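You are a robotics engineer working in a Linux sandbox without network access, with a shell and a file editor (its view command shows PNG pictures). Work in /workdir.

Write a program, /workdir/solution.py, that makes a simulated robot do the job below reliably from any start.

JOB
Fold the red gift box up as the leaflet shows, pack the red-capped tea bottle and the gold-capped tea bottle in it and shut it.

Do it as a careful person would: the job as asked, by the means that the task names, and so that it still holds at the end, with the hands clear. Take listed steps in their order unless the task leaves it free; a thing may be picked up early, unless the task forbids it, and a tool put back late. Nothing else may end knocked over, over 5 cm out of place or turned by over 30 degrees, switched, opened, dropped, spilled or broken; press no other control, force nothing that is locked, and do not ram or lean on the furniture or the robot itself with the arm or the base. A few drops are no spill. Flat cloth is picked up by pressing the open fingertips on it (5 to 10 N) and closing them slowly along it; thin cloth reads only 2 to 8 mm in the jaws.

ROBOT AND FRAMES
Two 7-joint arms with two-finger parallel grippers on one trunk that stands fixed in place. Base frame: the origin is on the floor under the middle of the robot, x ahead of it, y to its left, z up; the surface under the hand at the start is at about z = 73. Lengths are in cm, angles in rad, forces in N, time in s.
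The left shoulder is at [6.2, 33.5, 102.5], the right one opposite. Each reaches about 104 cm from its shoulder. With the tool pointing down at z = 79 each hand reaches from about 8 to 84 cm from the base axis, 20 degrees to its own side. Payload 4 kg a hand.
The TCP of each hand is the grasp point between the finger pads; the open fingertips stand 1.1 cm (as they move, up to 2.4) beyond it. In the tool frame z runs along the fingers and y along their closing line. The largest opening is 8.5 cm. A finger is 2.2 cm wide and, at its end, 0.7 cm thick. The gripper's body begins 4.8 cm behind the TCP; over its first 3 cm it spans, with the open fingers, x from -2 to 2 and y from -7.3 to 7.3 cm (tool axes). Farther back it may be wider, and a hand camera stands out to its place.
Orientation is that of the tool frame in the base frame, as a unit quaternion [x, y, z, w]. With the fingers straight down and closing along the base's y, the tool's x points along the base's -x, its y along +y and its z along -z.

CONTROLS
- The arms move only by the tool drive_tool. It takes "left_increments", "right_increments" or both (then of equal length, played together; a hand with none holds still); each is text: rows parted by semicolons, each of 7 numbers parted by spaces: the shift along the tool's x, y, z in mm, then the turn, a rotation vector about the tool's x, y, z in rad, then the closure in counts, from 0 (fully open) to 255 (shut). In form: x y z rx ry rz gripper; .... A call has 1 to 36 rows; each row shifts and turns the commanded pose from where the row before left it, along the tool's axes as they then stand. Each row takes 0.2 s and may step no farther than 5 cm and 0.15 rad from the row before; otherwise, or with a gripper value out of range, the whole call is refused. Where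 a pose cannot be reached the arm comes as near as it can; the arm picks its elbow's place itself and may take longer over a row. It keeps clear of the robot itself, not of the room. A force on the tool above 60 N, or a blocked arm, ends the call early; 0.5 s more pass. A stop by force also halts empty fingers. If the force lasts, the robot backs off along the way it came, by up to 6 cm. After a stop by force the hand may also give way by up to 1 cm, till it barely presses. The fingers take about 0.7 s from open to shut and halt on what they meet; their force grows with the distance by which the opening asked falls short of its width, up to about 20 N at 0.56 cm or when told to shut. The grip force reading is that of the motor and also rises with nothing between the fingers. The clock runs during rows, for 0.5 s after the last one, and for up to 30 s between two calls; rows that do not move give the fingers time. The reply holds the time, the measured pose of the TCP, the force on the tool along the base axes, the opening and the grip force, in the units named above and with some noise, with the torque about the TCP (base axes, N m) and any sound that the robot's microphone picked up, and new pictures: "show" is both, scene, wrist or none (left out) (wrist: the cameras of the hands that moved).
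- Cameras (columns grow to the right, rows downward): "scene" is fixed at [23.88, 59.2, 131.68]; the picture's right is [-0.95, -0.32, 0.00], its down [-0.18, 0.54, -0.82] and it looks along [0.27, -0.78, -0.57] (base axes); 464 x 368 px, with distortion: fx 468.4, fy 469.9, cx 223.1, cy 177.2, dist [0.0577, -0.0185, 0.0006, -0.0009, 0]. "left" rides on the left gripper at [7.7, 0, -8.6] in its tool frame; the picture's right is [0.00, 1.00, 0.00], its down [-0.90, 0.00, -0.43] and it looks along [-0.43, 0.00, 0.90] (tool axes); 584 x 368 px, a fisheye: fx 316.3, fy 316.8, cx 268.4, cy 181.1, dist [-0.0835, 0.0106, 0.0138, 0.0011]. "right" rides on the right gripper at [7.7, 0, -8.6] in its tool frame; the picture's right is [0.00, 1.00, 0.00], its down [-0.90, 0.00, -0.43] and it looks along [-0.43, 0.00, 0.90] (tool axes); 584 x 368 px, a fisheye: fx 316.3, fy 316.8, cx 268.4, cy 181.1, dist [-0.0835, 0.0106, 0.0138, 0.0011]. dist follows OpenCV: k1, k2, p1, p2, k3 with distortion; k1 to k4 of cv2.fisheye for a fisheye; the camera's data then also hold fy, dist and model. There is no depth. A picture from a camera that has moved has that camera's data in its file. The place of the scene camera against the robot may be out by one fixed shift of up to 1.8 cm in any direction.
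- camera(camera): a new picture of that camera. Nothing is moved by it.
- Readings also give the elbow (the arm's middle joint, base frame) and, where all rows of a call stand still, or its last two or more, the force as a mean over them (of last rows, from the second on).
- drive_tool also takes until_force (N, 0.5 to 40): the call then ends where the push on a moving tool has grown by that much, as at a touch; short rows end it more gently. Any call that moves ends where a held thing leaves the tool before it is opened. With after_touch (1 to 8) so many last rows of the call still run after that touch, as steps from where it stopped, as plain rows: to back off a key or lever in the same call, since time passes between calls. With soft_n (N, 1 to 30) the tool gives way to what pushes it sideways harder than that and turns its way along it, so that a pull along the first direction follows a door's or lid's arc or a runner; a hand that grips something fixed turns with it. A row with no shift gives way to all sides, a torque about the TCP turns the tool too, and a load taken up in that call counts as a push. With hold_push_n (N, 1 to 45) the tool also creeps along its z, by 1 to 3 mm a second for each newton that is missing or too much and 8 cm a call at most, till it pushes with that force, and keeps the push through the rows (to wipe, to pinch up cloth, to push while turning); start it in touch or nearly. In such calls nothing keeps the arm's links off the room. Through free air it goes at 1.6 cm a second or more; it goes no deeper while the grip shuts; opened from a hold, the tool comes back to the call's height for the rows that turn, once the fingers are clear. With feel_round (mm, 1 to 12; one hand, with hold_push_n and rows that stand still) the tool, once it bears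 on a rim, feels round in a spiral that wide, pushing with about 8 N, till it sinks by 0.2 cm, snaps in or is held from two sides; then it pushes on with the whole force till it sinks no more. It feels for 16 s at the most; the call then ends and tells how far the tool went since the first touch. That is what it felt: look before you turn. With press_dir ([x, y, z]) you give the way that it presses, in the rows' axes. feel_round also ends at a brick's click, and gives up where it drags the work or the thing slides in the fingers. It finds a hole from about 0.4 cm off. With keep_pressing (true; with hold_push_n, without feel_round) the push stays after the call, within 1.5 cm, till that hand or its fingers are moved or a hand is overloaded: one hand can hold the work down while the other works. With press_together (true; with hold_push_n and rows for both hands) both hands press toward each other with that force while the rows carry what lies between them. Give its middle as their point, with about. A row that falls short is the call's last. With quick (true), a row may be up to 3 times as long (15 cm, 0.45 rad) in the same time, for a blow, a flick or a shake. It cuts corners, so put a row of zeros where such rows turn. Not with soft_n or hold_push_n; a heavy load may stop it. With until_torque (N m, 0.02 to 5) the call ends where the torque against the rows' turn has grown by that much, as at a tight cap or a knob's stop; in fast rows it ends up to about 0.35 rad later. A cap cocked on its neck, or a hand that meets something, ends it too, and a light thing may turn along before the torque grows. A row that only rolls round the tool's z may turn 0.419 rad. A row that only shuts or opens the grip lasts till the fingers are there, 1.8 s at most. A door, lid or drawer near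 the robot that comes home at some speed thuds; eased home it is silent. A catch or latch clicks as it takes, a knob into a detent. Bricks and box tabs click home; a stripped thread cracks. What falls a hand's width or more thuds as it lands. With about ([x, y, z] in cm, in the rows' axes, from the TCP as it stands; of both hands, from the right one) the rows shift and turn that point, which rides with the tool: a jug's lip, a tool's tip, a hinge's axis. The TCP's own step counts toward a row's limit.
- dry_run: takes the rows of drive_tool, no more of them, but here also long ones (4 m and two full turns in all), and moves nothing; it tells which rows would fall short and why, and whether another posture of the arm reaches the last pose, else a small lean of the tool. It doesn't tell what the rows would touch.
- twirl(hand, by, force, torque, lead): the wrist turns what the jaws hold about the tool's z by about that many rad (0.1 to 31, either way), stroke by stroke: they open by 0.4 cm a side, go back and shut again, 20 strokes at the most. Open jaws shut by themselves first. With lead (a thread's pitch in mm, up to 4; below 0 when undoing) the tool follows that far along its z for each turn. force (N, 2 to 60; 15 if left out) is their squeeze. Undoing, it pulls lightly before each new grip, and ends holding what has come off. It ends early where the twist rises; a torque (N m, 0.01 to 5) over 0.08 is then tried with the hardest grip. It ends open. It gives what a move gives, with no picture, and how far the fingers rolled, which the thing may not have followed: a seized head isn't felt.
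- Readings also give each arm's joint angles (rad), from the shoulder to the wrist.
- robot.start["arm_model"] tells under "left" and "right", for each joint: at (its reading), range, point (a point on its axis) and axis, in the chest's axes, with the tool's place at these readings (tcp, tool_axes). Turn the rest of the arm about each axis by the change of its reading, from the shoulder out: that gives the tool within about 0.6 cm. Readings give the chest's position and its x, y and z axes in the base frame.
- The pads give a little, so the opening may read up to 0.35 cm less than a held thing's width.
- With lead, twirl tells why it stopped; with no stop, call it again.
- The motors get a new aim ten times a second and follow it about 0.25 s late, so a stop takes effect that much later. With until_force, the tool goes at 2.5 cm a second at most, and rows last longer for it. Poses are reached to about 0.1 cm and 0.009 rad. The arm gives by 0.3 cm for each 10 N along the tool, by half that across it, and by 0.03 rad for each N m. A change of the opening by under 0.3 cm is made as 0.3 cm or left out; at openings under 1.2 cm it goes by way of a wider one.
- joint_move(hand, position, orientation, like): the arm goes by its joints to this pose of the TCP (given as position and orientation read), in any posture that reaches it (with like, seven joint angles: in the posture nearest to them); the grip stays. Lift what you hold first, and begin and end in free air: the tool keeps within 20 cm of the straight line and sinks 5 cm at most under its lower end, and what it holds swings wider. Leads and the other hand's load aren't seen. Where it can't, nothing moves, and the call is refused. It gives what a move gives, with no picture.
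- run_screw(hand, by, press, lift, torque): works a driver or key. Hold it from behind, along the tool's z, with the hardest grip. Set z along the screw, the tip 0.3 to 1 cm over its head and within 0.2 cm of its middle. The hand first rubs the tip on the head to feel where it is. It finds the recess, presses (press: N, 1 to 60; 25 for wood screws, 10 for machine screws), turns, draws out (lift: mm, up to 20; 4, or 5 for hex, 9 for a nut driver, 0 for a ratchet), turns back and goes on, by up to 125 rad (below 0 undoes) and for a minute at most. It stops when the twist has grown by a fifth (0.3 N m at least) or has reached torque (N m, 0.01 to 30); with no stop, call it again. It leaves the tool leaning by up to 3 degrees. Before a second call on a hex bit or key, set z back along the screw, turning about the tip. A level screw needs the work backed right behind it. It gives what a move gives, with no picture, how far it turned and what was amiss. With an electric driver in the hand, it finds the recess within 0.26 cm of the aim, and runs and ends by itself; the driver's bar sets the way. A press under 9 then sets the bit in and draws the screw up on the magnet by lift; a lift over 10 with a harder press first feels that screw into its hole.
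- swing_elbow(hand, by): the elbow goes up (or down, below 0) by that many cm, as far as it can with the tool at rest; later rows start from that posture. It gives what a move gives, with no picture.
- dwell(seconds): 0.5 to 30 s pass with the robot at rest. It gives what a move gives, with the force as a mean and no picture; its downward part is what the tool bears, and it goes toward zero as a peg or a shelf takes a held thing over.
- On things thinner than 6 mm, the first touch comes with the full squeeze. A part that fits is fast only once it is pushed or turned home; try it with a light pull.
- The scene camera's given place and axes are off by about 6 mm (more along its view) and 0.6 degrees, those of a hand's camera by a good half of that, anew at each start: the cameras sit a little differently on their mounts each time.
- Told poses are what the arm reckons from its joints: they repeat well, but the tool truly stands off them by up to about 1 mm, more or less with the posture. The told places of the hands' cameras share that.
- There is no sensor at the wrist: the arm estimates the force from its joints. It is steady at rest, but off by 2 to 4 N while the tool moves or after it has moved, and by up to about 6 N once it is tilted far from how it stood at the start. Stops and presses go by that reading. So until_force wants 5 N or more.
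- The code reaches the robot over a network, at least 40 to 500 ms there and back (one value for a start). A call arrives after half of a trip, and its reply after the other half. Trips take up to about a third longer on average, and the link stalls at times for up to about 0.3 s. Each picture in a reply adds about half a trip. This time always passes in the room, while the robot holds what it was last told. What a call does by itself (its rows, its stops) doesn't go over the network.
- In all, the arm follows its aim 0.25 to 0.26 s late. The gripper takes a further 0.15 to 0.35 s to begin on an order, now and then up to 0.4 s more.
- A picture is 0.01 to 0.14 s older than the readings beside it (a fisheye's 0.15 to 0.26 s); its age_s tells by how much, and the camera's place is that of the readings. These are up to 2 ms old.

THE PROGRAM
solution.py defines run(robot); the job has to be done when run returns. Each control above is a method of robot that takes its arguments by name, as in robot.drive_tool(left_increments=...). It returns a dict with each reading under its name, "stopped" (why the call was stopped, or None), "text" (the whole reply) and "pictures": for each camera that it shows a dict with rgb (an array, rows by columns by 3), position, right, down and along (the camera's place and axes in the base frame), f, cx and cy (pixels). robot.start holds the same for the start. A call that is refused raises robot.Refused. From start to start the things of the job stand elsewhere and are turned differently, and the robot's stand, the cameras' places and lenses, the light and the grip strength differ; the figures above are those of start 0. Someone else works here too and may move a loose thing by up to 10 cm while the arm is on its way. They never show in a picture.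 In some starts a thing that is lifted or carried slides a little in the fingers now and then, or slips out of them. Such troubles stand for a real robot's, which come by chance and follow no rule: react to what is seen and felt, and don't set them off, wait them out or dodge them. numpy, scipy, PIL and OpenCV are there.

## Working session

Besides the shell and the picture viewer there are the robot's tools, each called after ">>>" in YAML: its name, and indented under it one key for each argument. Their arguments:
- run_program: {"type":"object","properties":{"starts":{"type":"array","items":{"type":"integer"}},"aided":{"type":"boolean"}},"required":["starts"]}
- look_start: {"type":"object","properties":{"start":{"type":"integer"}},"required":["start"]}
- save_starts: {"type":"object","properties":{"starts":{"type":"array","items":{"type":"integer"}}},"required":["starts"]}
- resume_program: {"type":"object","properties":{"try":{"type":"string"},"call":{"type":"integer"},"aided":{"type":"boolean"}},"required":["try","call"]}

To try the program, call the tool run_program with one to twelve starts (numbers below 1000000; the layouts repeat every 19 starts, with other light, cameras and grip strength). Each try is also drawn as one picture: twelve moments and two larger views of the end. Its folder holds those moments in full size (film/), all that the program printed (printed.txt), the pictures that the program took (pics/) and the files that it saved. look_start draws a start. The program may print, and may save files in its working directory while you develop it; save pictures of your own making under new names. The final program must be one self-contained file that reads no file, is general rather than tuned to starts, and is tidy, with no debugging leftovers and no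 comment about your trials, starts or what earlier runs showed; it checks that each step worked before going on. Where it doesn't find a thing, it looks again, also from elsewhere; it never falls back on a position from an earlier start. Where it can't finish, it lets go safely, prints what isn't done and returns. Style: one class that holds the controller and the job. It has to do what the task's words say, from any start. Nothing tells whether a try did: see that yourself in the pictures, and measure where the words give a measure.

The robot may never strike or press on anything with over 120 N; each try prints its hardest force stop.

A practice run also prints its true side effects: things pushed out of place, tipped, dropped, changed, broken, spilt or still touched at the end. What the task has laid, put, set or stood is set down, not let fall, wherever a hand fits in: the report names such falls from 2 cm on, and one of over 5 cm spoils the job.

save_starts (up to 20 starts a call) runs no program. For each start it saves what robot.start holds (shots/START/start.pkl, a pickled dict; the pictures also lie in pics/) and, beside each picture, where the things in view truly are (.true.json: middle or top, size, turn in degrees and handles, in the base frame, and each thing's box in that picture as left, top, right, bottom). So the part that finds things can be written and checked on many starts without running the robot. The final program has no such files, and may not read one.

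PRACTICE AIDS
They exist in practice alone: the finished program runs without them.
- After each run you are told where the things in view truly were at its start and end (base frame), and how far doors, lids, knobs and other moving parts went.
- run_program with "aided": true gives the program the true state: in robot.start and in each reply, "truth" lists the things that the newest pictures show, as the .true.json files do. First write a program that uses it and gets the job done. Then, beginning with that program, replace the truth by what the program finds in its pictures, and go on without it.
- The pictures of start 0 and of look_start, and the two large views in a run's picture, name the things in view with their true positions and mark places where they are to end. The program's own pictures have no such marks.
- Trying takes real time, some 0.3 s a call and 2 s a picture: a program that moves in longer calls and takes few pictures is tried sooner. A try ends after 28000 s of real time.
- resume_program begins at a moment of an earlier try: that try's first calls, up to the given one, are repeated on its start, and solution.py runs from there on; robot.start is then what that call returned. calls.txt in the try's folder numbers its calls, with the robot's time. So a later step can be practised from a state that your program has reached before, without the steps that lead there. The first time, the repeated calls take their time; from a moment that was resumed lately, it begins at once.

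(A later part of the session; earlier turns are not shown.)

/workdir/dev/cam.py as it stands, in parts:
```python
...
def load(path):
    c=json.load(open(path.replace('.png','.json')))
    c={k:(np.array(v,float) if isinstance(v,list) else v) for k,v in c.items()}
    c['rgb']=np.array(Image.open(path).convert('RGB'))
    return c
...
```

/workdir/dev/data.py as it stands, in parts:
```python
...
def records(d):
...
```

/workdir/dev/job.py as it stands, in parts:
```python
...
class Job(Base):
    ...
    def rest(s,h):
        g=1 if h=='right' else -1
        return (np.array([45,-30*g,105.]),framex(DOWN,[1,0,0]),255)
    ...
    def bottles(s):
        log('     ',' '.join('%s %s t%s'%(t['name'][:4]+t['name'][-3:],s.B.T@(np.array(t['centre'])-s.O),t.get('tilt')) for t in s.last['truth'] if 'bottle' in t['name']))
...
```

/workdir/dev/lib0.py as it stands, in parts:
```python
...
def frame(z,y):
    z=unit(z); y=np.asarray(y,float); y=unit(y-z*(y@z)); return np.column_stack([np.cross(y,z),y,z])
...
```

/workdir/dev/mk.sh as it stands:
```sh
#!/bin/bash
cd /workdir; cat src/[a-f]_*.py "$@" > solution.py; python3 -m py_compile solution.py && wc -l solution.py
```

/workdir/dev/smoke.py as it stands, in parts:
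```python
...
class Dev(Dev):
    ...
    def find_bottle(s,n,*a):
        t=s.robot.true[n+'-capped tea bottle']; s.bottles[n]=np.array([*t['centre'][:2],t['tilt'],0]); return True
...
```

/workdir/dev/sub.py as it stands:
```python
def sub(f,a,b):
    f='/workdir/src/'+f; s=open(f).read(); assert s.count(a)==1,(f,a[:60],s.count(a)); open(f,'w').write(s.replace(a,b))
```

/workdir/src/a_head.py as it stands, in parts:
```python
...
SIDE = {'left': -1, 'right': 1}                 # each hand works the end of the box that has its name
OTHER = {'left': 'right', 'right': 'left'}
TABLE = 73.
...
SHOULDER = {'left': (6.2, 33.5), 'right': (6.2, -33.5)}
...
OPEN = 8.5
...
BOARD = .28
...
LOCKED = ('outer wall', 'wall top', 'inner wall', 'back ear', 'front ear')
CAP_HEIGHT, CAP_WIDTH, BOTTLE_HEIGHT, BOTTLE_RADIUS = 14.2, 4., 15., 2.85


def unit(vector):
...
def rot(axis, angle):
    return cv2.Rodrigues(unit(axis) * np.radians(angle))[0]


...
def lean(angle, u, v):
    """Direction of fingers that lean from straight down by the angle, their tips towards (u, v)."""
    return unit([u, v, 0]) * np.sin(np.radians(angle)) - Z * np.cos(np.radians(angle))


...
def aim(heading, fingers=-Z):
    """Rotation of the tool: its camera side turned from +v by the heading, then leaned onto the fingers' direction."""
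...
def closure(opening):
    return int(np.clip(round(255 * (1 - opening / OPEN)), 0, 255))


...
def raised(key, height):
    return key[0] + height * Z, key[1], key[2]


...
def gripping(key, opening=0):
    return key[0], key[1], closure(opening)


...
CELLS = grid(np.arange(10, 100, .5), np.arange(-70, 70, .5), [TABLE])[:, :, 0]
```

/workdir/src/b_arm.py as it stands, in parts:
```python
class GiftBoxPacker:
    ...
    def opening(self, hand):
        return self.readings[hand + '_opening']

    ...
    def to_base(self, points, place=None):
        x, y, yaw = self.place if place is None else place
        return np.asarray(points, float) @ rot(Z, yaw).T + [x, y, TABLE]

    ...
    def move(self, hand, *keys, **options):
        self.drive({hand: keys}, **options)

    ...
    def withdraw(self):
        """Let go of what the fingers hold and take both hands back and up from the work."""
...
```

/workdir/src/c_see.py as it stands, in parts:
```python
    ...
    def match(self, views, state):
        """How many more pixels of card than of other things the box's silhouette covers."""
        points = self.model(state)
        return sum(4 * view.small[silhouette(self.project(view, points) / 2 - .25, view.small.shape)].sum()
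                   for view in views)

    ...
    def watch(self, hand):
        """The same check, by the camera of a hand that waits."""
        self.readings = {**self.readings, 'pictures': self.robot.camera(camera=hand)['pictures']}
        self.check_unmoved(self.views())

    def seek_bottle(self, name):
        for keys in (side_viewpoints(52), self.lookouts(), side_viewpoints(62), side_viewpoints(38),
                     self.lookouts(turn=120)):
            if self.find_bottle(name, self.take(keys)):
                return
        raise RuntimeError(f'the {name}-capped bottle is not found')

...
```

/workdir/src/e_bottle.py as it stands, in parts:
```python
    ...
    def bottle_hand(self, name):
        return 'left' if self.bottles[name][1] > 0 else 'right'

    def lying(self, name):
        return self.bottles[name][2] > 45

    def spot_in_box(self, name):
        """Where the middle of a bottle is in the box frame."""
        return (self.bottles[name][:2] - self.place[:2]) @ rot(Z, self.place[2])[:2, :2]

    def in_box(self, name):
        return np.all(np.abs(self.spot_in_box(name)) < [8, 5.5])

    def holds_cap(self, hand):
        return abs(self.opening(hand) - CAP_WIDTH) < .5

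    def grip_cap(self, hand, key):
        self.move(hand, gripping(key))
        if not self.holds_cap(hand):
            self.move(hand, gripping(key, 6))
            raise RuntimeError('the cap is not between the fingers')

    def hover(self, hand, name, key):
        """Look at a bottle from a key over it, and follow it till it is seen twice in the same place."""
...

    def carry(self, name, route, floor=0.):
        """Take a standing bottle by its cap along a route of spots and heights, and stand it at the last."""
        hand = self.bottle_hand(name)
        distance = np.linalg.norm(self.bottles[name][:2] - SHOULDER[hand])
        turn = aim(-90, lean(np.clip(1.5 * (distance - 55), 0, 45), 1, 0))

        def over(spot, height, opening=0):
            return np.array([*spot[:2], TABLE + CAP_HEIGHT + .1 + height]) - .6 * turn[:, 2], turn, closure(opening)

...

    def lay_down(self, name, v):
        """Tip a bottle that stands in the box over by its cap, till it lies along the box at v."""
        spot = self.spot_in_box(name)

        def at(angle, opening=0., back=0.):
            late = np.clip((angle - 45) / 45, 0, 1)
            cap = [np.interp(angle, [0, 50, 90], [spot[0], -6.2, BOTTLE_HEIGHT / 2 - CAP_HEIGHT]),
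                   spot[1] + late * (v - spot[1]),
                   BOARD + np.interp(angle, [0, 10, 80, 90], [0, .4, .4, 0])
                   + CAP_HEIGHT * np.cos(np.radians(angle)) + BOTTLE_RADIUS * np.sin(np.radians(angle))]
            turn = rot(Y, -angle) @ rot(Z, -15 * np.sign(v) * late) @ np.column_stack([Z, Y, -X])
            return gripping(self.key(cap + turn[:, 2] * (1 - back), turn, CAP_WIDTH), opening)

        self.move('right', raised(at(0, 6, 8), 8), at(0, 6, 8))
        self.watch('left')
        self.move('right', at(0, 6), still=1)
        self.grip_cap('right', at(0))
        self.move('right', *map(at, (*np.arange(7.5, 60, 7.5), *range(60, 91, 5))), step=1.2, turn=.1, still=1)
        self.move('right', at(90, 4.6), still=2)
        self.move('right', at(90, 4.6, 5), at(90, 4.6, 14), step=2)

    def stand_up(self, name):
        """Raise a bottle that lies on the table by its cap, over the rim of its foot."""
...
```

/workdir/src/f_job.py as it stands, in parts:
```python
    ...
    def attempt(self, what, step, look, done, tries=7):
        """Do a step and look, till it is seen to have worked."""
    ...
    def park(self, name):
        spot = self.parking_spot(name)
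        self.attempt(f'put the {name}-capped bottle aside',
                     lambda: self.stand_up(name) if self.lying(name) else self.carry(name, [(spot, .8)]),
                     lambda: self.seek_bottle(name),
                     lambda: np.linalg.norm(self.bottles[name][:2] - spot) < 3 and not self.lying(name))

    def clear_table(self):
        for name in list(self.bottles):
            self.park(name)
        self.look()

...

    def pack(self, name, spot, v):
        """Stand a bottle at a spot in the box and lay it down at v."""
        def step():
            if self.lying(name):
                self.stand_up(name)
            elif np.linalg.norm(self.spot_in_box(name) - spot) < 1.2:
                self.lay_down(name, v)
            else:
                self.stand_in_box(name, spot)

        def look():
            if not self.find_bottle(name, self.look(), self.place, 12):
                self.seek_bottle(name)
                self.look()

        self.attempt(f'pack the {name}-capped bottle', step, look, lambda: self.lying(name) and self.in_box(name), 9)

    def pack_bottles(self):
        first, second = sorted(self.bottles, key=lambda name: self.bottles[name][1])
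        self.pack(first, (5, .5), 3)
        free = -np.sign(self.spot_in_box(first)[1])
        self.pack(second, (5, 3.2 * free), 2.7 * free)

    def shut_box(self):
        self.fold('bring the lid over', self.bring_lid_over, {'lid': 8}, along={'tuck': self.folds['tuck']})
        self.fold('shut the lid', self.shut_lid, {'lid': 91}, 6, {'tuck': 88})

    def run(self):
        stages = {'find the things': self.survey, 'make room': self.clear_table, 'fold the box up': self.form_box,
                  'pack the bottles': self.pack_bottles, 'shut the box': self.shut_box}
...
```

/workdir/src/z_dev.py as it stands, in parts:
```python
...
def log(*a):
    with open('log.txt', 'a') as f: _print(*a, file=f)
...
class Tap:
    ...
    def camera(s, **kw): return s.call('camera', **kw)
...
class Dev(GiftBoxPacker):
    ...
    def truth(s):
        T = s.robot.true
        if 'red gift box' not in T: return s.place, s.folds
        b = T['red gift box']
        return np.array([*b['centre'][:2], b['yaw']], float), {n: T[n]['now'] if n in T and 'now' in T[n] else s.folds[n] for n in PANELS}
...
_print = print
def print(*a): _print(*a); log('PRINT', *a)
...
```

```bash
cd /workdir; awk '/lay_down/{c=1} c' runs/060_start310/log.txt | grep -vE "rise:|straighten:|taken" | cut -c1-190
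```

```text
[357 1051s] lay_down:1096 R(12.4 0.4 14.4) F(3 9 -1) o6.00 | 
[358 1051s] watch:601 | 
    V hover shift 0.00 gain 1.000
[359 1054s] lay_down:1098 R(4.4 0.4 14.4) F(2 7 -1) o6.00 elb99 | 
[360 1056s] lay_down:1099 R(4.1 0.4 14.4) F(2 7 -1) o3.87 elb99 | 
[361 1062s] lay_down:1100 R(-6.7 3.3 2.3) F(-3 1 2) o3.84 | gol@53.7,-0.5,76.1 t90
[362 1064s] lay_down:1101 R(-6.6 3.2 2.4) F(-1 -0 -1) o4.56 | gol@54.0,-0.6,76.1 t90
[363 1067s] lay_down:1102 R(-6.7 -0.4 15.8) F(1 -0 -2) o4.56 | 
[367 1077s] take:571 L(-17.6 -4.1 31.6) F(-1 2 1) R(17.5 2.3 32.4) F(1 4 1) | 
    V box 50.6,-0.6,271.2 err 0.02 -0.15 0.2 agree 0.80 Ltop=90(80)
    V bottle gold 0.04 [54.32 -3.7   0.    0.  ] err 3.12
    V bottle gold 0.41 [54.15 -1.15 90.   92.4 ] err 0.57
[368 1081s] hover:1034 L(-45.0 13.0 25.8) F(-0 1 -0) | 
    V bottle red 0.44 [62.85 44.85  0.    0.  ] err 0.25
[369 1083s] carry:1058 L(-45.2 13.2 13.7) F(-1 0 2) | 
[370 1085s] carry:1059 L(-45.1 13.3 12.7) F(-2 0 2) o3.87 | red@62.8,44.9,80.4 t1
[371 1087s] carry:1062 L(-45.1 13.3 13.3) F(1 1 -2) o3.87 | red@62.9,44.9,81.0 t1
[372 1090s] carry:1066 L(-15.0 -4.1 13.4) F(-1 2 -2) o3.87 | red@46.1,14.4,81.1
[373 1090s] watch:601 | 
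    V hover shift 0.00 gain 1.000
[374 1093s] carry:1066 L(-15.0 -4.1 21.2) F(1 1 -3) o3.87 | red@46.1,14.4,88.9
[375 1096s] carry:1066 L(5.1 -3.1 21.2) F(-0 0 -3) o3.87 | red@47.5,-5.6,88.9
[376 1097s] carry:1066 L(5.1 -3.0 13.6) F(-0 1 -3) o3.87 | red@47.6,-5.7,81.3
[377 1099s] set_down:1051 L(5.0 -3.1 12.9) F(0 1 -2) o3.87 | red@47.6,-5.6,80.6
[378 1100s] set_down:1053 L(5.0 -3.1 13.3) F(-0 2 1) o6.08 | 
[379 1102s] set_down:1054 L(5.0 -3.0 22.0) F(-0 1 0) o6.08 | 
[383 1109s] take:571 L(-17.6 -4.1 31.6) F(0 2 -1) R(17.5 2.3 32.4) F(1 4 -0) | 
    V box 50.6,-0.6,271.2 err -0.02 -0.15 0.2 agree 0.73 Ltop=90(80)
    V bottle red 0.55 [47.5  -5.63  0.    0.  ] err 0.13
[384 1114s] lay_down:1096 R(12.4 -3.2 14.4) F(2 8 1) o6.05 | 
[385 1114s] watch:601 | 
    V hover shift 0.00 gain 1.000
[386 1116s] lay_down:1098 R(4.4 -3.2 14.4) F(3 5 1) o6.05 elb99 | 
[387 1119s] lay_down:1099 R(4.1 -3.1 14.4) F(2 5 1) o3.97 elb99 | 
[388 1125s] lay_down:1100 R(-6.7 -3.0 2.3) F(-2 -1 -0) o3.97 | red@48.0,-0.7,76.1 t90
[389 1127s] lay_down:1101 R(-6.6 -2.9 2.4) F(-0 -0 -1) o4.64 | red@48.2,-0.7,76.1 t90
[390 1130s] lay_down:1102 R(-6.6 0.7 15.7) F(-0 0 0) o4.64 | 
[394 1140s] take:571 L(-17.6 -4.1 31.6) F(0 1 0) R(17.5 2.3 32.4) F(1 2 -0) | 
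    V box 50.6,-0.6,271.2 err 0.01 -0.16 0.2 agree 0.80 Ltop=90(80)
    V bottle red 0.18 [49.87 -3.07  0.    0.  ] err 2.90
    V bottle red 0.59 [48.36 -1.09 90.   92.4 ] err 0.42
[395 1144s] approach:596 L(-9.6 -4.5 17.0) F(0 3 1) R(7.0 20.8 18.6) F(3 1 2) | 
    V hover shift 0.00 gain 1.000
[396 1146s] bring_lid_over:969 L(-9.7 -4.5 8.5) F(0 1 1) R(2.5 22.1 9.9) F(1 2 0) | 
[397 1148s] bring_lid_over:970 L(-9.5 -4.5 7.0) F(-2 -2 21) | 
[398 1155s] bring_lid_over:971 R(3.5 -0.6 15.6) F(-1 2 0) | lid=43 tuck=84
[399 1157s] bring_lid_over:972 L(-20.0 -9.0 15.0) F(1 0 -1) | bwall=91
[400 1158s] bring_lid_over:973 R(3.5 -1.6 14.6) F(0 0 -0) | lid=50
[401 1163s] bring_lid_over:974 | 
[402 1166s] bring_lid_over:975 R(3.4 8.9 26.4) F(-2 2 -1) | lid=9
[406 1176s] take:571 L(-17.6 -4.2 31.6) F(-0 2 1) R(17.5 2.4 32.5) F(-1 3 -1) | 
    V box 50.7,-0.5,271.1 err 0.06 -0.15 0.1 agree 1.01 lid=8(9) tuck=83(84) Ltop=90(80)
[407 1180s] approach:596 L(-18.0 -9.0 15.0) F(1 1 2) R(3.5 8.3 25.5) F(0 2 1) | 
    V hover shift 0.17 gain 1.001
[408 1184s] shut_lid:988 R(3.5 -2.2 13.9) F(-0 2 1) | lid=54
[409 1187s] shut_lid:989 L(-4.5 -10.3 14.3) F(-0 2 1) J4=2.35 | 
[410 1191s] shut_lid:990 L(-4.5 -5.7 9.8) F(1 1 3) | tuck=114
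[411 1192s] shut_lid:993 L(-4.6 -5.5 9.5) F(0 -2 0) R(3.5 -2.5 13.5) F(-1 4 3) | lid=56 tuck=119
[412 1194s] shut_lid:993 L(-4.5 -5.5 9.2) F(1 -1 0) R(3.5 -2.9 12.9) F(-0 5 1) | lid=60 tuck=122
[413 1196s] shut_lid:993 L(-4.5 -5.6 8.9) F(1 -1 0) R(3.5 -3.2 12.4) F(0 6 2) | lid=62
[414 1197s] shut_lid:993 L(-4.6 -6.0 8.9) F(1 0 -0) R(3.5 -3.5 11.8) F(1 6 3) | @50.7,-0.4,-90 lid=66 tuck=117
[415 1199s] shut_lid:993 L(-4.5 -6.4 8.9) F(1 1 0) R(3.5 -3.8 11.2) F(-2 5 3) | lid=69 tuck=108
[416 1205s] shut_lid:998 L(-22.0 -10.0 26.0) F(2 1 1) | tuck=103
[417 1208s] shut_lid:999 R(3.4 -4.6 8.2) F(0 1 1) | lid=83 tuck=96
[418 1210s] shut_lid:1002 R(3.5 -4.6 6.6) F(-1 0 5) | lid=91 tuck=89
[419 1216s] shut_lid:1003 | 
[420 1220s] shut_lid:1004 R(3.5 -4.7 21.1) F(0 1 0) | 
[424 1232s] take:571 L(-17.6 -4.2 31.6) F(0 1 1) R(17.4 2.4 32.4) F(1 2 1) | 
    V box 50.7,-0.6,270.3 err -0.01 -0.18 0.3 agree 1.01 lid=87(91) tuck=84(89) Ltop=90(80)
PRINT The box is folded up, packed with both bottles and shut.
END 
```

```bash
cd /workdir; ls pics | head -40; ls runs/060_start310/pics | head -5; ls runs | head -20
```

```text
a.png
lay.png
m.png
m1.png
m2.png
m_left.png
m_right.png
s.png
000_left.json
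000_left.png
000_right.json
000_right.png
000_scene.json
002_start0
003_start2
004_start2
005_start2
006_start2
007_start2
008_start2
009_start2
010_start2
011_start13
012_start13
013_start6
014_start13
015_start13
016_start13
017_start13
018_start2
019_start2
020_start12
020_start2
```

```bash
cd /workdir; ls runs/060_start457/film runs/060_start457/pics | head -60; python3 -c "
from PIL import Image
import glob
f=sorted(glob.glob('runs/060_start457/film/*'));print(f)
"
```

```text
runs/060_start457/film:
00_0s.png
01_49s.png
02_76s.png
03_115s.png
04_181s.png
05_263s.png
06_333s.png
07_466s.png
08_650s.png
09_859s.png
10_958s.png
11_1102s.png

runs/060_start457/pics:
000_left.json
000_left.png
000_right.json
000_right.png
000_scene.json
000_scene.png
009_left.json
009_left.png
009_right.json
009_right.png
014_left.json
014_left.png
014_right.json
014_right.png
020_left.json
020_left.png
020_right.json
020_right.png
026_left.json
026_left.png
026_right.json
026_right.png
027_right.json
027_right.png
041_left.json
041_left.png
041_right.json
041_right.png
042_left.json
042_left.png
056_left.json
056_left.png
056_right.json
056_right.png
061_left.json
061_left.png
061_right.json
061_right.png
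062_left.json
062_left.png
062_right.json
062_right.png
085_left.json
085_left.png
085_right.json
['runs/060_start457/film/00_0s.png', 'runs/060_start457/film/01_49s.png', 'runs/060_start457/film/02_76s.png', 'runs/060_start457/film/03_115s.png', 'runs/060_start457/film/04_181s.png', 'runs/060_start457/film/05_263s.png', 'runs/060_start457/film/06_333s.png', 'runs/060_start457/film/07_466s.png', 'runs/060_start457/film/08_650s.png', 'runs/060_start457/film/09_859s.png', 'runs/060_start457/film/10_958s.png', 'runs/060_start457/film/11_1102s.png']
```

```bash
cd /workdir; python3 - <<'E'
import cv2,numpy as np,glob,json
# rectify the leaflet from the scene camera's film frames
im=cv2.imread('runs/060_start451/film/'+sorted(__import__('os').listdir('runs/060_start451/film'))[0]); print(im.shape)
f=sorted(glob.glob('runs/060_start457/pics/*_left.png')+glob.glob('runs/060_start457/pics/*_right.png'))
best=[]
for p in f:
    a=cv2.imread(p); w=(a.min(axis=2)>150).sum(); best.append((w,p))
best.sort(reverse=True); print(best[:4])
out=np.hstack([cv2.resize(cv2.imread(p),None,fx=1.3,fy=1.3,interpolation=cv2.INTER_CUBIC) for _,p in best[:2]])
cv2.imwrite('pics/m.png',out)
E
```

```text
(400, 640, 3)
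[(np.int64(55392), 'runs/060_start457/pics/385_right.png'), (np.int64(49509), 'runs/060_start457/pics/026_right.png'), (np.int64(49050), 'runs/060_start457/pics/041_right.png'), (np.int64(47898), 'runs/060_start457/pics/056_right.png')]
```

View /workdir/pics/m.png

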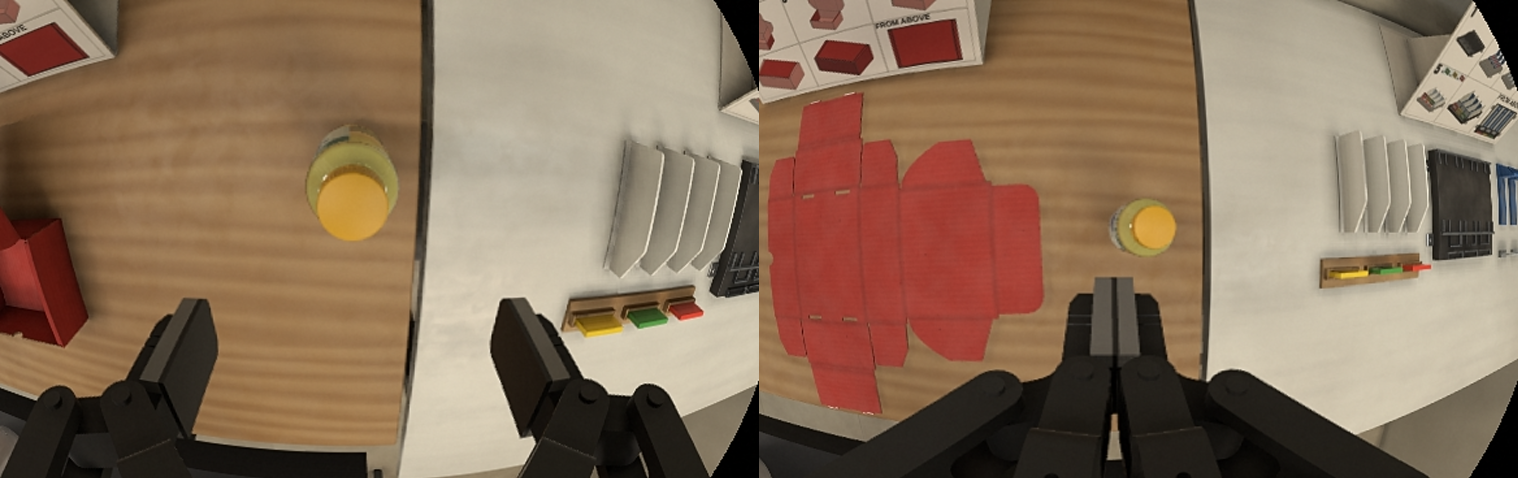

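```bash
cd /workdir; python3 - <<'E'
import cv2,numpy as np,glob
f=glob.glob('runs/00[2-4]*/pics/*.png')
best=[]
for p in f:
    a=cv2.imread(p); w=((a.min(axis=2)>140)&(a.max(axis=2)-a.min(axis=2)<45)).sum(); best.append((int(w),p))
best.sort(reverse=True); print(best[:8])
out=np.vstack([np.hstack([cv2.resize(cv2.imread(p),(760,479),interpolation=cv2.INTER_CUBIC) for _,p in best[i:i+2]]) for i in (0,2)])
cv2.imwrite('pics/m.png',out)
E
```

```text
[(49258, 'runs/002_start0/pics/003_right.png'), (48025, 'runs/002_start0/pics/008_right.png'), (44895, 'runs/002_start0/pics/010_right.png'), (44231, 'runs/002_start0/pics/006_right.png'), (43776, 'runs/002_start0/pics/007_right.png'), (43265, 'runs/002_start0/pics/005_right.png'), (37575, 'runs/002_start0/pics/002_right.png'), (37552, 'runs/002_start0/pics/000_right.png')]
```

View /workdir/pics/m.png

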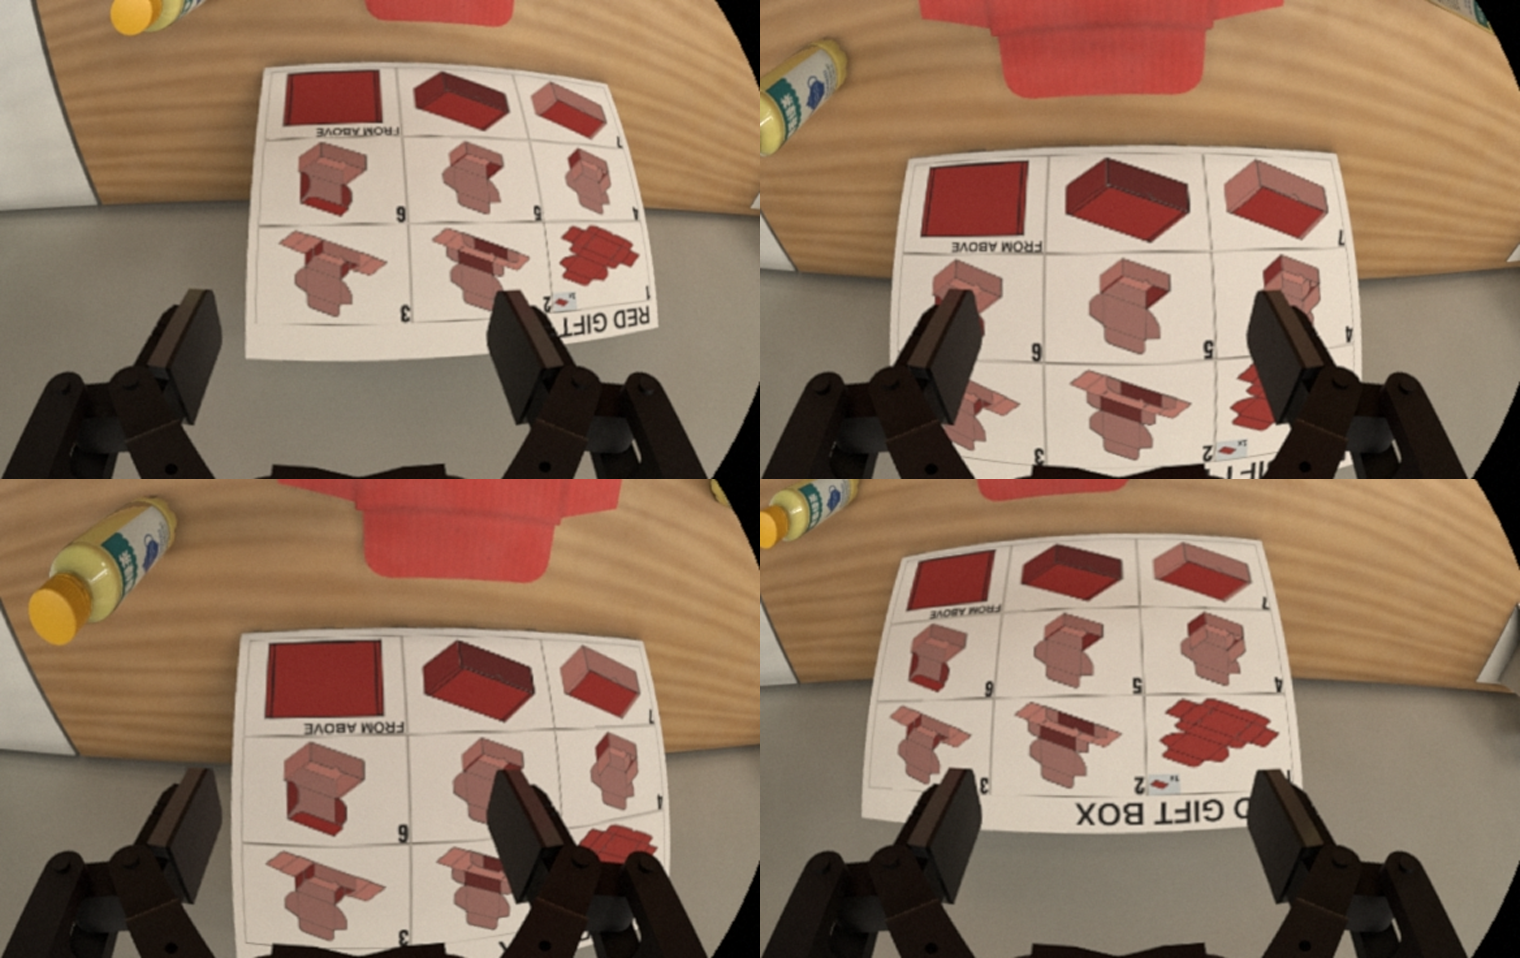

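```bash
cd /workdir; python3 - <<'E'
import glob,re,numpy as np
for d in sorted(glob.glob('runs/0[56][089]*')):
    if d[5:8] not in ('058','059','060'): continue
    st={}
    for l in open(d+'/log.txt'):
        m=re.match(r'\[(\d+) \d+s\] (\w+):\d+(.*)\|(.*)',l)
        if not m: continue
        for n,v in re.findall(r'(gol|red|)@([-\d.,]+)',m[4]):
            p=np.array([float(t) for t in v.split(',')][:2])
            if n in st and np.linalg.norm(p-st[n])>1.6 and m[2] not in (('carry','set_down','lay_down') if n else ('slide_box','drag_blank')): print(d[5:],m[1],m[2],n or 'box',st[n],p)
            st[n]=p
E
```

```text
058_start0 362 bring_lid_over gol [53.1 -0.5] [52.5 -2.1]
058_start1 361 bring_lid_over box [51.1  0.2] [49.7 -0.6]
058_start1 361 bring_lid_over gol [54.8 -0.1] [53.1 -1.7]
058_start12 330 carry box [50.7  0. ] [51.4 -2.7]
058_start12 370 bring_lid_over gol [54.8 -3.6] [53.5 -4.9]
058_start13 378 bring_lid_over box [50.7 -0.4] [49. -1.]
058_start13 378 bring_lid_over gol [53.5 -0.5] [51.8 -1.6]
058_start13 378 bring_lid_over red [47.3 -0.6] [45.5 -0.4]
058_start15 305 withdraw box [50.6 -0.7] [48.4 -2.6]
058_start15 311 lock_left_end box [48.4 -2.6] [46.6 -3.2]
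058_start16 367 bring_lid_over box [50.7 -0.3] [49.3 -1.2]
058_start16 367 bring_lid_over gol [54.  -0.4] [52.6 -1.9]
058_start18 373 bring_lid_over gol [53.3 -0.1] [52.4 -1.7]
058_start3 370 bring_lid_over gol [54.3 -0.6] [53.6 -2.5]
058_start4 374 bring_lid_over gol [53.7 -0.2] [53.2 -2.3]
058_start6 380 bring_lid_over box [50.6  0. ] [49.1 -0.7]
058_start6 380 bring_lid_over gol [53.7  0. ] [52.2 -1.4]
058_start6 380 bring_lid_over red [47.8 -0.1] [46.2 -0.2]
058_start7 387 bring_lid_over box [51.1 -0.6] [49.5 -1.6]
058_start7 387 bring_lid_over gol [54.4 -0.5] [52.8 -2.2]
058_start7 387 bring_lid_over red [48.7 -1. ] [47.1 -1.2]
060_start436 363 carry box [50.7  0. ] [51.2 -2.5]
```

```bash
cd /workdir; python3 - <<'E'
import re
f='src/e_bottle.py'; s=open(f).read()
a=s.index("    def carry(self"); b=s.index("    def lay_down(")
s=s[:a]+'''    def carry(self, name, spot, height=LOW):
        """Take a standing bottle by its cap to a spot and set it down by touch, as it may slide in the fingers."""
        hand = self.bottle_hand(name)
        distance = np.linalg.norm(self.bottles[name][:2] - SHOULDER[hand])
        turn = aim(-90, lean(np.clip(1.5 * (distance - 55), 0, 45), 1, 0))

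        def over(spot, level, opening=0):
            floor = TABLE + BOARD * self.in_box(spot)
            return np.array([*spot[:2], floor + CAP_HEIGHT + .1 + level]) - .6 * turn[:, 2], turn, closure(opening)

        def bring(start, end):
            """Tells how high over the floor the hand came to rest."""
            self.move(hand, over(start, height), over(end, height), step=2.5, still=1)
            for level, step in ((LOW, .5), (0, .2)):
                if not self.readings['stopped']:
                    self.move(hand, over(end, level), step=step, still=1, until_force=8)
            return (self.goal[hand][0] - over(end, 0)[0])[2]

        self.hover(hand, name, lambda: over(self.bottles[name], 12, OPEN))
        start = self.bottles[name]
        self.move(hand, over(start, 5, OPEN), over(start, 0, OPEN), still=1)
        self.grip_cap(hand, over(start, 0))
        if height > LOW:
            self.watch(OTHER[hand])
        self.carrying = True
        try:
            if bring(start, spot) > 3:
                raise RuntimeError('something is under the bottle')
        except RuntimeError:
            self.carrying = False
            if self.holds_cap(hand):
                bring(self.goal[hand][0] + .6 * turn[:, 2], start)
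            raise
        self.carrying = False
        self.move(hand, gripping(self.goal[hand], 6))
        self.move(hand, raised(self.goal[hand], 9))
        self.bottles[name] = np.array([*spot[:2], 0, 0])

'''+s[b:]
s=s.replace('''    def spot_in_box(self, name):
        """Where the middle of a bottle is in the box frame."""
        return (self.bottles[name][:2] - self.place[:2]) @ rot(Z, self.place[2])[:2, :2]

    def in_box(self, name):
        return np.all(np.abs(self.spot_in_box(name)) < [8, 5.5])
''','''    def to_box(self, spot):
        return (spot[:2] - self.place[:2]) @ rot(Z, self.place[2])[:2, :2]

    def in_box(self, spot):
        return np.all(np.abs(self.to_box(spot)) < [8, 5.5])
''')
s=s.replace("spot = self.spot_in_box(name)","spot = self.to_box(self.bottles[name])")
open(f,'w').write(s)
import sys; sys.path.insert(0,'dev')
from sub import sub
sub('a_head.py',"CAP_HEIGHT, CAP_WIDTH, BOTTLE_HEIGHT, BOTTLE_RADIUS = 14.2, 4., 15., 2.85\n","CAP_HEIGHT, CAP_WIDTH, BOTTLE_HEIGHT, BOTTLE_RADIUS = 14.2, 4., 15., 2.85\nLOW, HIGH = 1.6, 9.5                            # a bottle is carried this high over the table, and over a wall\n")
sub('f_job.py',"self.carry(name, [(spot, .8)])","self.carry(name, spot)")
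f='src/f_job.py'; s=open(f).read()
a=s.index("    def pack(self"); b=s.index("    def shut_box(")
s=s[:a]+'''    def pack(self, name, spot, v):
        """Bring a bottle beside the box, lift it in with a fresh grip, stand it at a spot and lay it down at v."""
        def step():
            bottle, beside = self.bottles[name], (15 * SIDE[self.bottle_hand(name)], spot[1] - 1)
            if self.lying(name):
                self.stand_up(name)
            elif np.linalg.norm(self.to_box(bottle) - spot) < 1.2:
                self.lay_down(name, v)
            elif self.in_box(bottle):
                self.carry(name, self.to_base([*spot, 0]))
            elif np.linalg.norm(self.to_box(bottle) - beside) < 3:
                self.carry(name, self.to_base([*spot, 0]), HIGH)
            else:
                self.carry(name, self.to_base([*beside, 0]))

        def look():
            if not self.find_bottle(name, self.look(), self.place, 20):
                self.seek_bottle(name)
                self.look()

        self.attempt(f'pack the {name}-capped bottle', step, look,
                     lambda: self.lying(name) and self.in_box(self.bottles[name]), tries=12)

    def pack_bottles(self):
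        self.pack('red', (5, .5), 3)
        free = -np.sign(self.to_box(self.bottles['red'])[1])
        self.pack('gold', (5, 3.2 * free), 2.7 * free)

'''+s[b:]
s=s.replace("{'lid': 91}, 6,","{'lid': 91}, 7,")
open(f,'w').write(s)
E
grep -n "in_box\|spot_in_box" src/*.py dev/smoke.py; cat dev/smoke.py | head -70; ls runs/060_start502; sed -n '18,26p' runs/060_start502/calls.txt | cut -c1-120
```

```text
src/e_bottle.py:12:    def in_box(self, spot):
src/e_bottle.py:42:            floor = TABLE + BOARD * self.in_box(spot)
src/f_job.py:67:            elif self.in_box(bottle):
src/f_job.py:80:                     lambda: self.lying(name) and self.in_box(self.bottles[name]), tries=12)
"""syntax and reach smoke test against a kinematic stand-in that claims every step works"""
import sys,os,pickle,traceback,json; sys.path.insert(0,'/workdir/dev'); os.chdir('/tmp/smoke')
if os.path.exists('log.txt'): os.remove('log.txt')
exec(open('/workdir/solution.py').read())
from kin import Arm
from lay import things
class Kin:
    class Refused(Exception): pass
    def __init__(s,n):
        st=pickle.load(open('/workdir/shots/%d/start.pkl'%n,'rb')); s.th=things(n); s.job=None
        s.arm={h:Arm(st,h) for h in SIDE}; s.q={h:np.array(st[h+'_joint angles']) for h in SIDE}; s.g={h:0 for h in SIDE}
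        s.cmd={h:(np.array(st[h+'_position']),Rotation.from_quat(st[h+'_orientation']).as_matrix()) for h in SIDE}; s.t=0; s.start=s.reply()
    def reply(s,text=''):
        names=[f.name for f in traceback.extract_stack()]; T=s.th
        def put(k,v): T['red gift box '+k]={'name':'red gift box '+k,'now':v}
        for fn,d in dict(fold_front_wall={'front wall':75},crease_tuck={'tuck':78},fold_back_wall={'back wall':68},fold_lid_back={'lid':-68},bring_lid_over={'lid':15},shut_lid={'lid':90}).items():
            if fn in names: [put(k,v) for k,v in d.items()]
        f=sys._getframe()
        while f:
            d=dict(crease_wing={' wing':93},fold_ears={' back ear':88,' front ear':88},raise_inner_wall={' inner wall':59},raise_outer_wall={' inner wall':92,' outer wall':42},latch_wall={' inner wall':90,' outer wall':90,' wall top':90}).get(f.f_code.co_name,{})
            if f.f_code.co_name!='at' or 1:
                for k,v in d.items():
                    if f.f_code.co_name=='fold_ears' and 'off' not in f.f_locals: continue
                    put(f.f_locals['hand']+k,v)
            if f.f_code.co_name=='slide_box' and 'places' in f.f_locals and f.f_locals['self'].place is f.f_locals['places'][-1]:
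                p=f.f_locals['target']; T['red gift box']={**T['red gift box'],'centre':[p[0],p[1],73],'yaw':p[2]}
            if f.f_code.co_name=='drag_blank' and 'ahead' in f.f_locals: T['red gift box']={**T['red gift box'],'centre':list(f.f_locals['ahead'][0]-f.f_locals['down'][0]+[*f.f_locals['self'].place[:2],73])} if f.f_lineno>f.f_code.co_firstlineno+5 else T['red gift box']
            if f.f_code.co_name=='carry' and 'passed' in f.f_locals:
                n=f.f_locals['name']+'-capped tea bottle'; T[n]={**T[n],'centre':[*f.f_locals['route'][-1][0][:2],80]}
            if f.f_code.co_name=='lay_down':
                n=f.f_locals['name']+'-capped tea bottle'; T[n]={**T[n],'centre':f.f_locals['self'].to_base([0,f.f_locals['v'],3]),'tilt':90}
            f=f.f_back
        r={'stopped':None,'clock':s.t,'text':text+('\nheard: click, click' if 'latch_wall' in names else ''),'pictures':{},'truth':list(T.values())}
        for h in SIDE:
            o=8.52*(1-s.g[h]/255)
            if s.g[h]==255 and ({'carry','lay_down','stand_up'}&set(names)): o=4
            if s.g[h]==255 and ({'slide_box','fold_back_wall'}&set(names)): o=.25
            r[h+'_position']=list(s.cmd[h][0]); r[h+'_orientation']=list(Rotation.from_matrix(s.cmd[h][1]).as_quat()); r[h+'_opening']=o; r[h+'_contact_force']=[0,0,0]; r[h+'_joint angles']=s.q[h]; r[h+'_elbow']=s.arm[h].fk(s.q[h])[2][3]
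        return r
    def camera(s,camera): return s.reply()
    def dwell(s,seconds): s.t+=seconds; return s.reply()
    def joint_move(s,hand,position,orientation,like):
        p,R=np.array(position),Rotation.from_quat(orientation).as_matrix(); A=s.arm[hand]
        q,e=A.ik(p,R,like,pref=np.array(like),it=150); s.q[hand],e=A.ik(p,R,q); s.cmd[hand]=(p,R); s.t+=2; return s.reply()
    def drive_tool(s,left_increments=None,right_increments=None,**kw):
        text=''
        for h,t in zip(SIDE,(left_increments,right_increments)):
            worst=0
            for r in (t.split(';') if t else []):
                r=np.array(r.split(),float); p,R=s.cmd[h]; s.cmd[h]=(p+R@r[:3]/10,R@Rotation.from_rotvec(r[3:6]).as_matrix()); s.g[h]=r[6]
                assert np.linalg.norm(r[:3])<=50 and np.linalg.norm(r[3:6])<=.15,r
                s.q[h],e=s.arm[h].ik(*s.cmd[h],s.q[h],it=15); worst=max(worst,e)
            if worst>.3: text+='\nshort %s %.1f %s'%(h,worst,s.q[h])
        s.t+=.5+.2*len((left_increments or right_increments).split(';')); return s.reply(text)
class Dev(Dev):
    def views(s): return []
    def locate(s,v,e): s.place,s.folds=s.truth()
    def search(s,v): s.place,s.folds=s.truth()
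    def refine(s,*a,**k): pass
    def agreement(s,v): return 1
    def check_unmoved(s,v): pass
    def record(s,*a,**k): pass
    def map_table(s,v): s.near=NEAR[LAY]; s.far=s.near+50
    def parking_spot(s,n): return np.array([63,45 if s.bottles[n][1]>0 else -39.])
    def find_bottle(s,n,*a):
        t=s.robot.true[n+'-capped tea bottle']; s.bottles[n]=np.array([*t['centre'][:2],t['tilt'],0]); return True
NEAR=[20,25,30,30,30,30,25,30,25,30,35,35,25,35,25,35,25,30,30]
for n in map(int,sys.argv[1:]): LAY=n; log('=== layout',n); run(Kin(n))
calls.txt
film
film.png
log.txt
pics
printed.txt
records.pkl
solution.py
18 64.9 s joint_move
19 66.2 s drive_tool
20 70.8 s drive_tool
21 73.0 s drive_tool
22 74.9 s drive_tool
23 76.2 s drive_tool
24 79.3 s drive_tool
25 80.8 s drive_tool
26 82.9 s drive_tool
```

```bash
cd /workdir; cat > src/r.py <<'E'
def resume(robot, run=None, n=0):
    s = Dev(robot); s.robot.n = n
    for c in ('scene', 'left', 'right'): s.robot.camera(camera=c)
    s.place, s.folds = s.truth(); s.far = 80; s.near = 30; s.room = np.full(CELLS.shape[:2], 10.)
    if run:
        R = [r for r in pickle.load(open('/workdir/runs/%s/records.pkl' % run, 'rb'))]
        r = next(r for r in R if r['n'] > n); s.mounts, s.bottles, s.place, s.folds = r['mounts'], r['bottles'], r['place'], r['folds']
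    for h in SIDE:
        if s.goal[h][2] > 238 and s.opening(h) < .5: s.goal[h] = (*s.goal[h][:2], 255)
    return s
def guarded(f):
    def run(robot):
        try: f(robot)
        except Exception as e: log(traceback.format_exc()); _print('CRASH', repr(e)[:150])
    return run
E
cat > /tmp/r.py <<'E'
@guarded
def run(robot):
    s = resume(robot, '060_start502', 19)
    s.clear_table()
E
dev/mk.sh src/z_dev.py src/r.py /tmp/r.py
```

```text
1327 solution.py
```

>>> resume_program:
  try: "060_start502"
  call: 19
  aided: true

```text
start 502: the program ran to its end; ended at 150 s after 43 calls; force stops 0; side effects: none; picture: runs/061_start502/film.png
truly, at the start (base frame, cm): red gift box middle [40.4, 4.7, 73.1], turned -124.0 degrees; red-capped tea bottle middle [49.7, 31.6, 80.3], turned -123.0 degrees; red gift box inside top [40.7, 4.5, 73.3], turned -124.0 degrees; gold-capped tea bottle middle [38.1, -32.8, 80.3], turned 96.0 degrees; red bottle cap middle [49.7, 31.6, 87.2], turned -123.0 degrees; gold bottle cap middle [38.1, -32.8, 87.2], turned 96.0 degrees; red gift box left inner wall middle [51.9, 21.5, 73.1], turned to 0.0 degrees (shut 90.0, open 0.0); red gift box left wall top middle [49.8, 18.5, 73.1], turned to 0.0 degrees (shut 90.0, open 0.0); red gift box left front ear middle [39.2, 20.5, 73.1], turned to -0.0 degrees (shut 90.0, open 0.0); red gift box left outer wall middle [47.8, 15.5, 73.1], turned to 0.0 degrees (shut 90.0, open 0.0); red gift box right lid wing middle [50.7, -15.7, 73.1], turned to 0.0 degrees (shut 90.0, open 0.0); red gift box lid middle [56.8, -6.6, 73.1], turned to -0.0 degrees (shut 90.0, open 0.0); red gift box right back ear middle [41.6, -11.0, 73.1], turned to 0.0 degrees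 (shut 90.0, open 0.0); red gift box tuck flap middle [64.7, -11.9, 73.1], turned to -0.0 degrees (shut 90.0, open 0.0); red gift box back wall middle [48.7, -1.0, 73.1], turned to -0.0 degrees (shut 90.0, open 0.0); red gift box left back ear middle [55.5, 9.3, 73.1], turned to 0.0 degrees (shut 90.0, open 0.0)
truly, at the end (base frame, cm): red gift box middle [40.4, 4.7, 73.1], turned -124.0 degrees; red-capped tea bottle middle [63.0, 45.0, 80.3], turned -124.0 degrees; red gift box inside top [40.7, 4.5, 73.3], turned -124.0 degrees; gold-capped tea bottle middle [62.8, -45.0, 80.3], turned 96.0 degrees; red gift box left front ear middle [39.2, 20.5, 73.1], turned to -0.0 degrees (shut 90.0, open 0.0); red gift box front wall middle [32.1, 10.4, 73.1], turned to 0.0 degrees (shut 90.0, open 0.0); red gift box right back ear middle [41.6, -11.0, 73.1], turned to 0.0 degrees (shut 90.0, open 0.0); red gift box right lid wing middle [50.7, -15.7, 73.1], turned to 0.0 degrees (shut 90.0, open 0.0); red gift box left outer wall middle [47.8, 15.5, 73.1], turned to 0.0 degrees (shut 90.0, open 0.0); red gift box right wall top middle [30.9, -9.0, 73.1], turned to 0.0 degrees (shut 90.0, open 0.0); red gift box right inner wall middle [28.9, -12.0, 73.1], turned to 0.0 degrees (shut 90.0, open 0.0); red gift box left wall top middle [49.8, 18.5, 73.1], turned to 0.0 degrees (shut 90.0, open 0.0); red gift box right outer wall middle [33.0, -6.0, 73.1], turned to 0.0 degrees (shut 90.0, open 0.0); red gift box left inner wall middle [51.9, 21.5, 73.1], turned to 0.0 degrees (shut 90.0, open 0.0); red gift box back wall middle [48.7, -1.0, 73.1], turned to -0.0 degrees (shut 90.0, open 0.0); red gift box lid middle [56.8, -6.6, 73.1], turned to -0.0 degrees (shut 90.0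, open 0.0)
truly, parts that move: red gift box left inner wall turns from 90 (shut) to 0 (open) degrees: 0 at the start, 0 to 0 on the way, 0 at the end; red gift box left wall top turns from 90 (shut) to 0 (open) degrees: 0 at the start, 0 to 0 on the way, 0 at the end; red gift box left front ear turns from 90 (shut) to 0 (open) degrees: -0 at the start, -0 to -0 on the way, -0 at the end; red gift box left outer wall turns from 90 (shut) to 0 (open) degrees: 0 at the start, 0 to 0 on the way, 0 at the end; red gift box right lid wing turns from 90 (shut) to 0 (open) degrees: 0 at the start, 0 to 0 on the way, 0 at the end; red gift box lid turns from 90 (shut) to 0 (open) degrees: -0 at the start, -0 to -0 on the way, -0 at the end; red gift box right back ear turns from 90 (shut) to 0 (open) degrees: 0 at the start, 0 to 0 on the way, 0 at the end; red gift box tuck flap turns from 90 (shut) to 0 (open) degrees: -0 at the start, -0 to -0 on the way, -0 at the end
```

```bash
cd /workdir; grep -vE "rise:|straighten:|taken|resume" runs/061_start502/log.txt | cut -c1-190
```

```text
[23 71s] hover:1034 R(32.0 19.4 25.8) F(-1 2 -1) | 
    V bottle gold 0.42 [ 38.25 -32.88   0.     0.  ] err 0.17
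[24 73s] carry:1061 R(32.1 19.6 13.8) F(-0 1 -2) | 
[25 75s] carry:1062 R(32.2 19.6 12.6) F(0 1 -2) o3.92 | 
[26 79s] bring:1053 R(28.1 46.8 14.4) F(-1 -3 -2) o3.92 | gol@60.3,-44.4,80.7 t14
[27 80s] bring:1056 R(28.1 46.8 14.4) F(-1 -3 -3) o3.92 | 
[28 82s] bring:1056 R(28.1 46.9 14.4) F(-1 -2 -4) o3.92 | 
   ! stopped in row 4 (right hand): the force on the tool changed by as much as was asked; the commanded pose now lies on the row's line, as far along as the tool got
[29 84s] carry:1075 R(28.1 46.9 14.7) F(-0 -2 -3) o6.05 | gol@58.2,-43.8,80.4 t3
[30 85s] carry:1076 R(28.1 46.8 23.8) F(0 1 -3) o6.05 | gol@58.6,-43.9,80.3
[34 93s] take:572 L(-29.6 -8.9 37.8) F(1 -2 1) R(26.8 29.9 37.7) F(-3 -0 -3) | 
    V bottle gold 0.47 [ 58.55 -43.78   0.     0.  ] err 0.23
[35 96s] hover:1034 R(29.7 42.5 25.7) F(-3 -0 -3) | 
    V bottle gold 0.45 [ 58.7  -43.93   0.     0.  ] err 0.12
[36 98s] carry:1061 R(29.7 42.7 13.8) F(-1 -1 -0) | 
[37 100s] carry:1062 R(29.8 42.7 12.7) F(-1 -1 -0) o3.92 | 
[38 102s] bring:1053 R(28.2 46.8 14.2) F(-0 -1 -5) o3.92 | gol@62.8,-45.0,81.9
[39 104s] bring:1056 R(28.2 46.8 14.2) F(-0 -1 -5) o3.92 | 
[40 106s] bring:1056 R(28.2 46.8 12.6) F(-2 0 -2) o3.92 | gol@62.8,-45.0,80.3
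[41 108s] carry:1075 R(28.2 46.8 13.0) F(-2 0 -1) o6.00 | 
[42 110s] carry:1076 R(28.2 46.8 22.0) F(-2 0 -2) o6.05 | 
[46 116s] take:572 L(-29.6 -8.9 37.8) F(1 0 -0) R(26.8 29.8 37.7) F(-2 0 -3) | 
    V bottle gold 0.48 [ 62.77 -44.78   0.     0.  ] err 0.23
[47 119s] hover:1034 L(-27.3 -7.4 25.8) F(0 1 -1) | 
    V bottle red 0.43 [49.7  31.55  0.    0.  ] err 0.05
[48 121s] carry:1061 L(-27.3 -7.5 13.8) F(1 -0 1) | 
[49 123s] carry:1062 L(-27.3 -7.5 12.7) F(1 -1 0) o3.92 | 
[50 126s] bring:1053 L(-46.0 -4.1 14.2) F(1 -1 -3) o3.92 | red@63.0,45.0,81.9
[51 127s] bring:1056 L(-45.9 -4.1 14.2) F(1 -1 -3) o3.92 | 
[52 130s] bring:1056 L(-46.0 -4.1 12.6) F(1 -1 -2) o3.92 | red@63.0,45.0,80.3
[53 132s] carry:1075 L(-46.0 -4.1 13.0) F(1 -1 1) o6.00 | 
[54 133s] carry:1076 L(-45.9 -4.1 22.0) F(-1 -1 0) o6.00 | 
[58 140s] take:572 L(-29.6 -9.0 37.8) F(2 -2 1) R(26.8 29.9 37.8) F(-3 1 -4) | 
    V bottle red 0.52 [62.85 44.85  0.    0.  ] err 0.21
[62 149s] take:572 L(-8.4 -12.6 31.5) F(2 -1 1) R(16.3 13.2 32.4) F(-1 -0 -0) | 
    V box 40.3,4.8,235.5 err -0.06 0.07 -0.5 agree 0.71
```

```bash
cd /workdir; cat > /tmp/r.py <<'E'
@guarded
def run(robot):
    s = resume(robot, '060_start502', 19)
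    s.watch = lambda hand: None
    try: s.carry('gold', (60, -38), HIGH)
    except RuntimeError as e: print('trouble', e); s.withdraw()
    s.seek_bottle('gold'); s.park('gold')
E
dev/mk.sh src/z_dev.py src/r.py /tmp/r.py
```

```text
1330 solution.py
```

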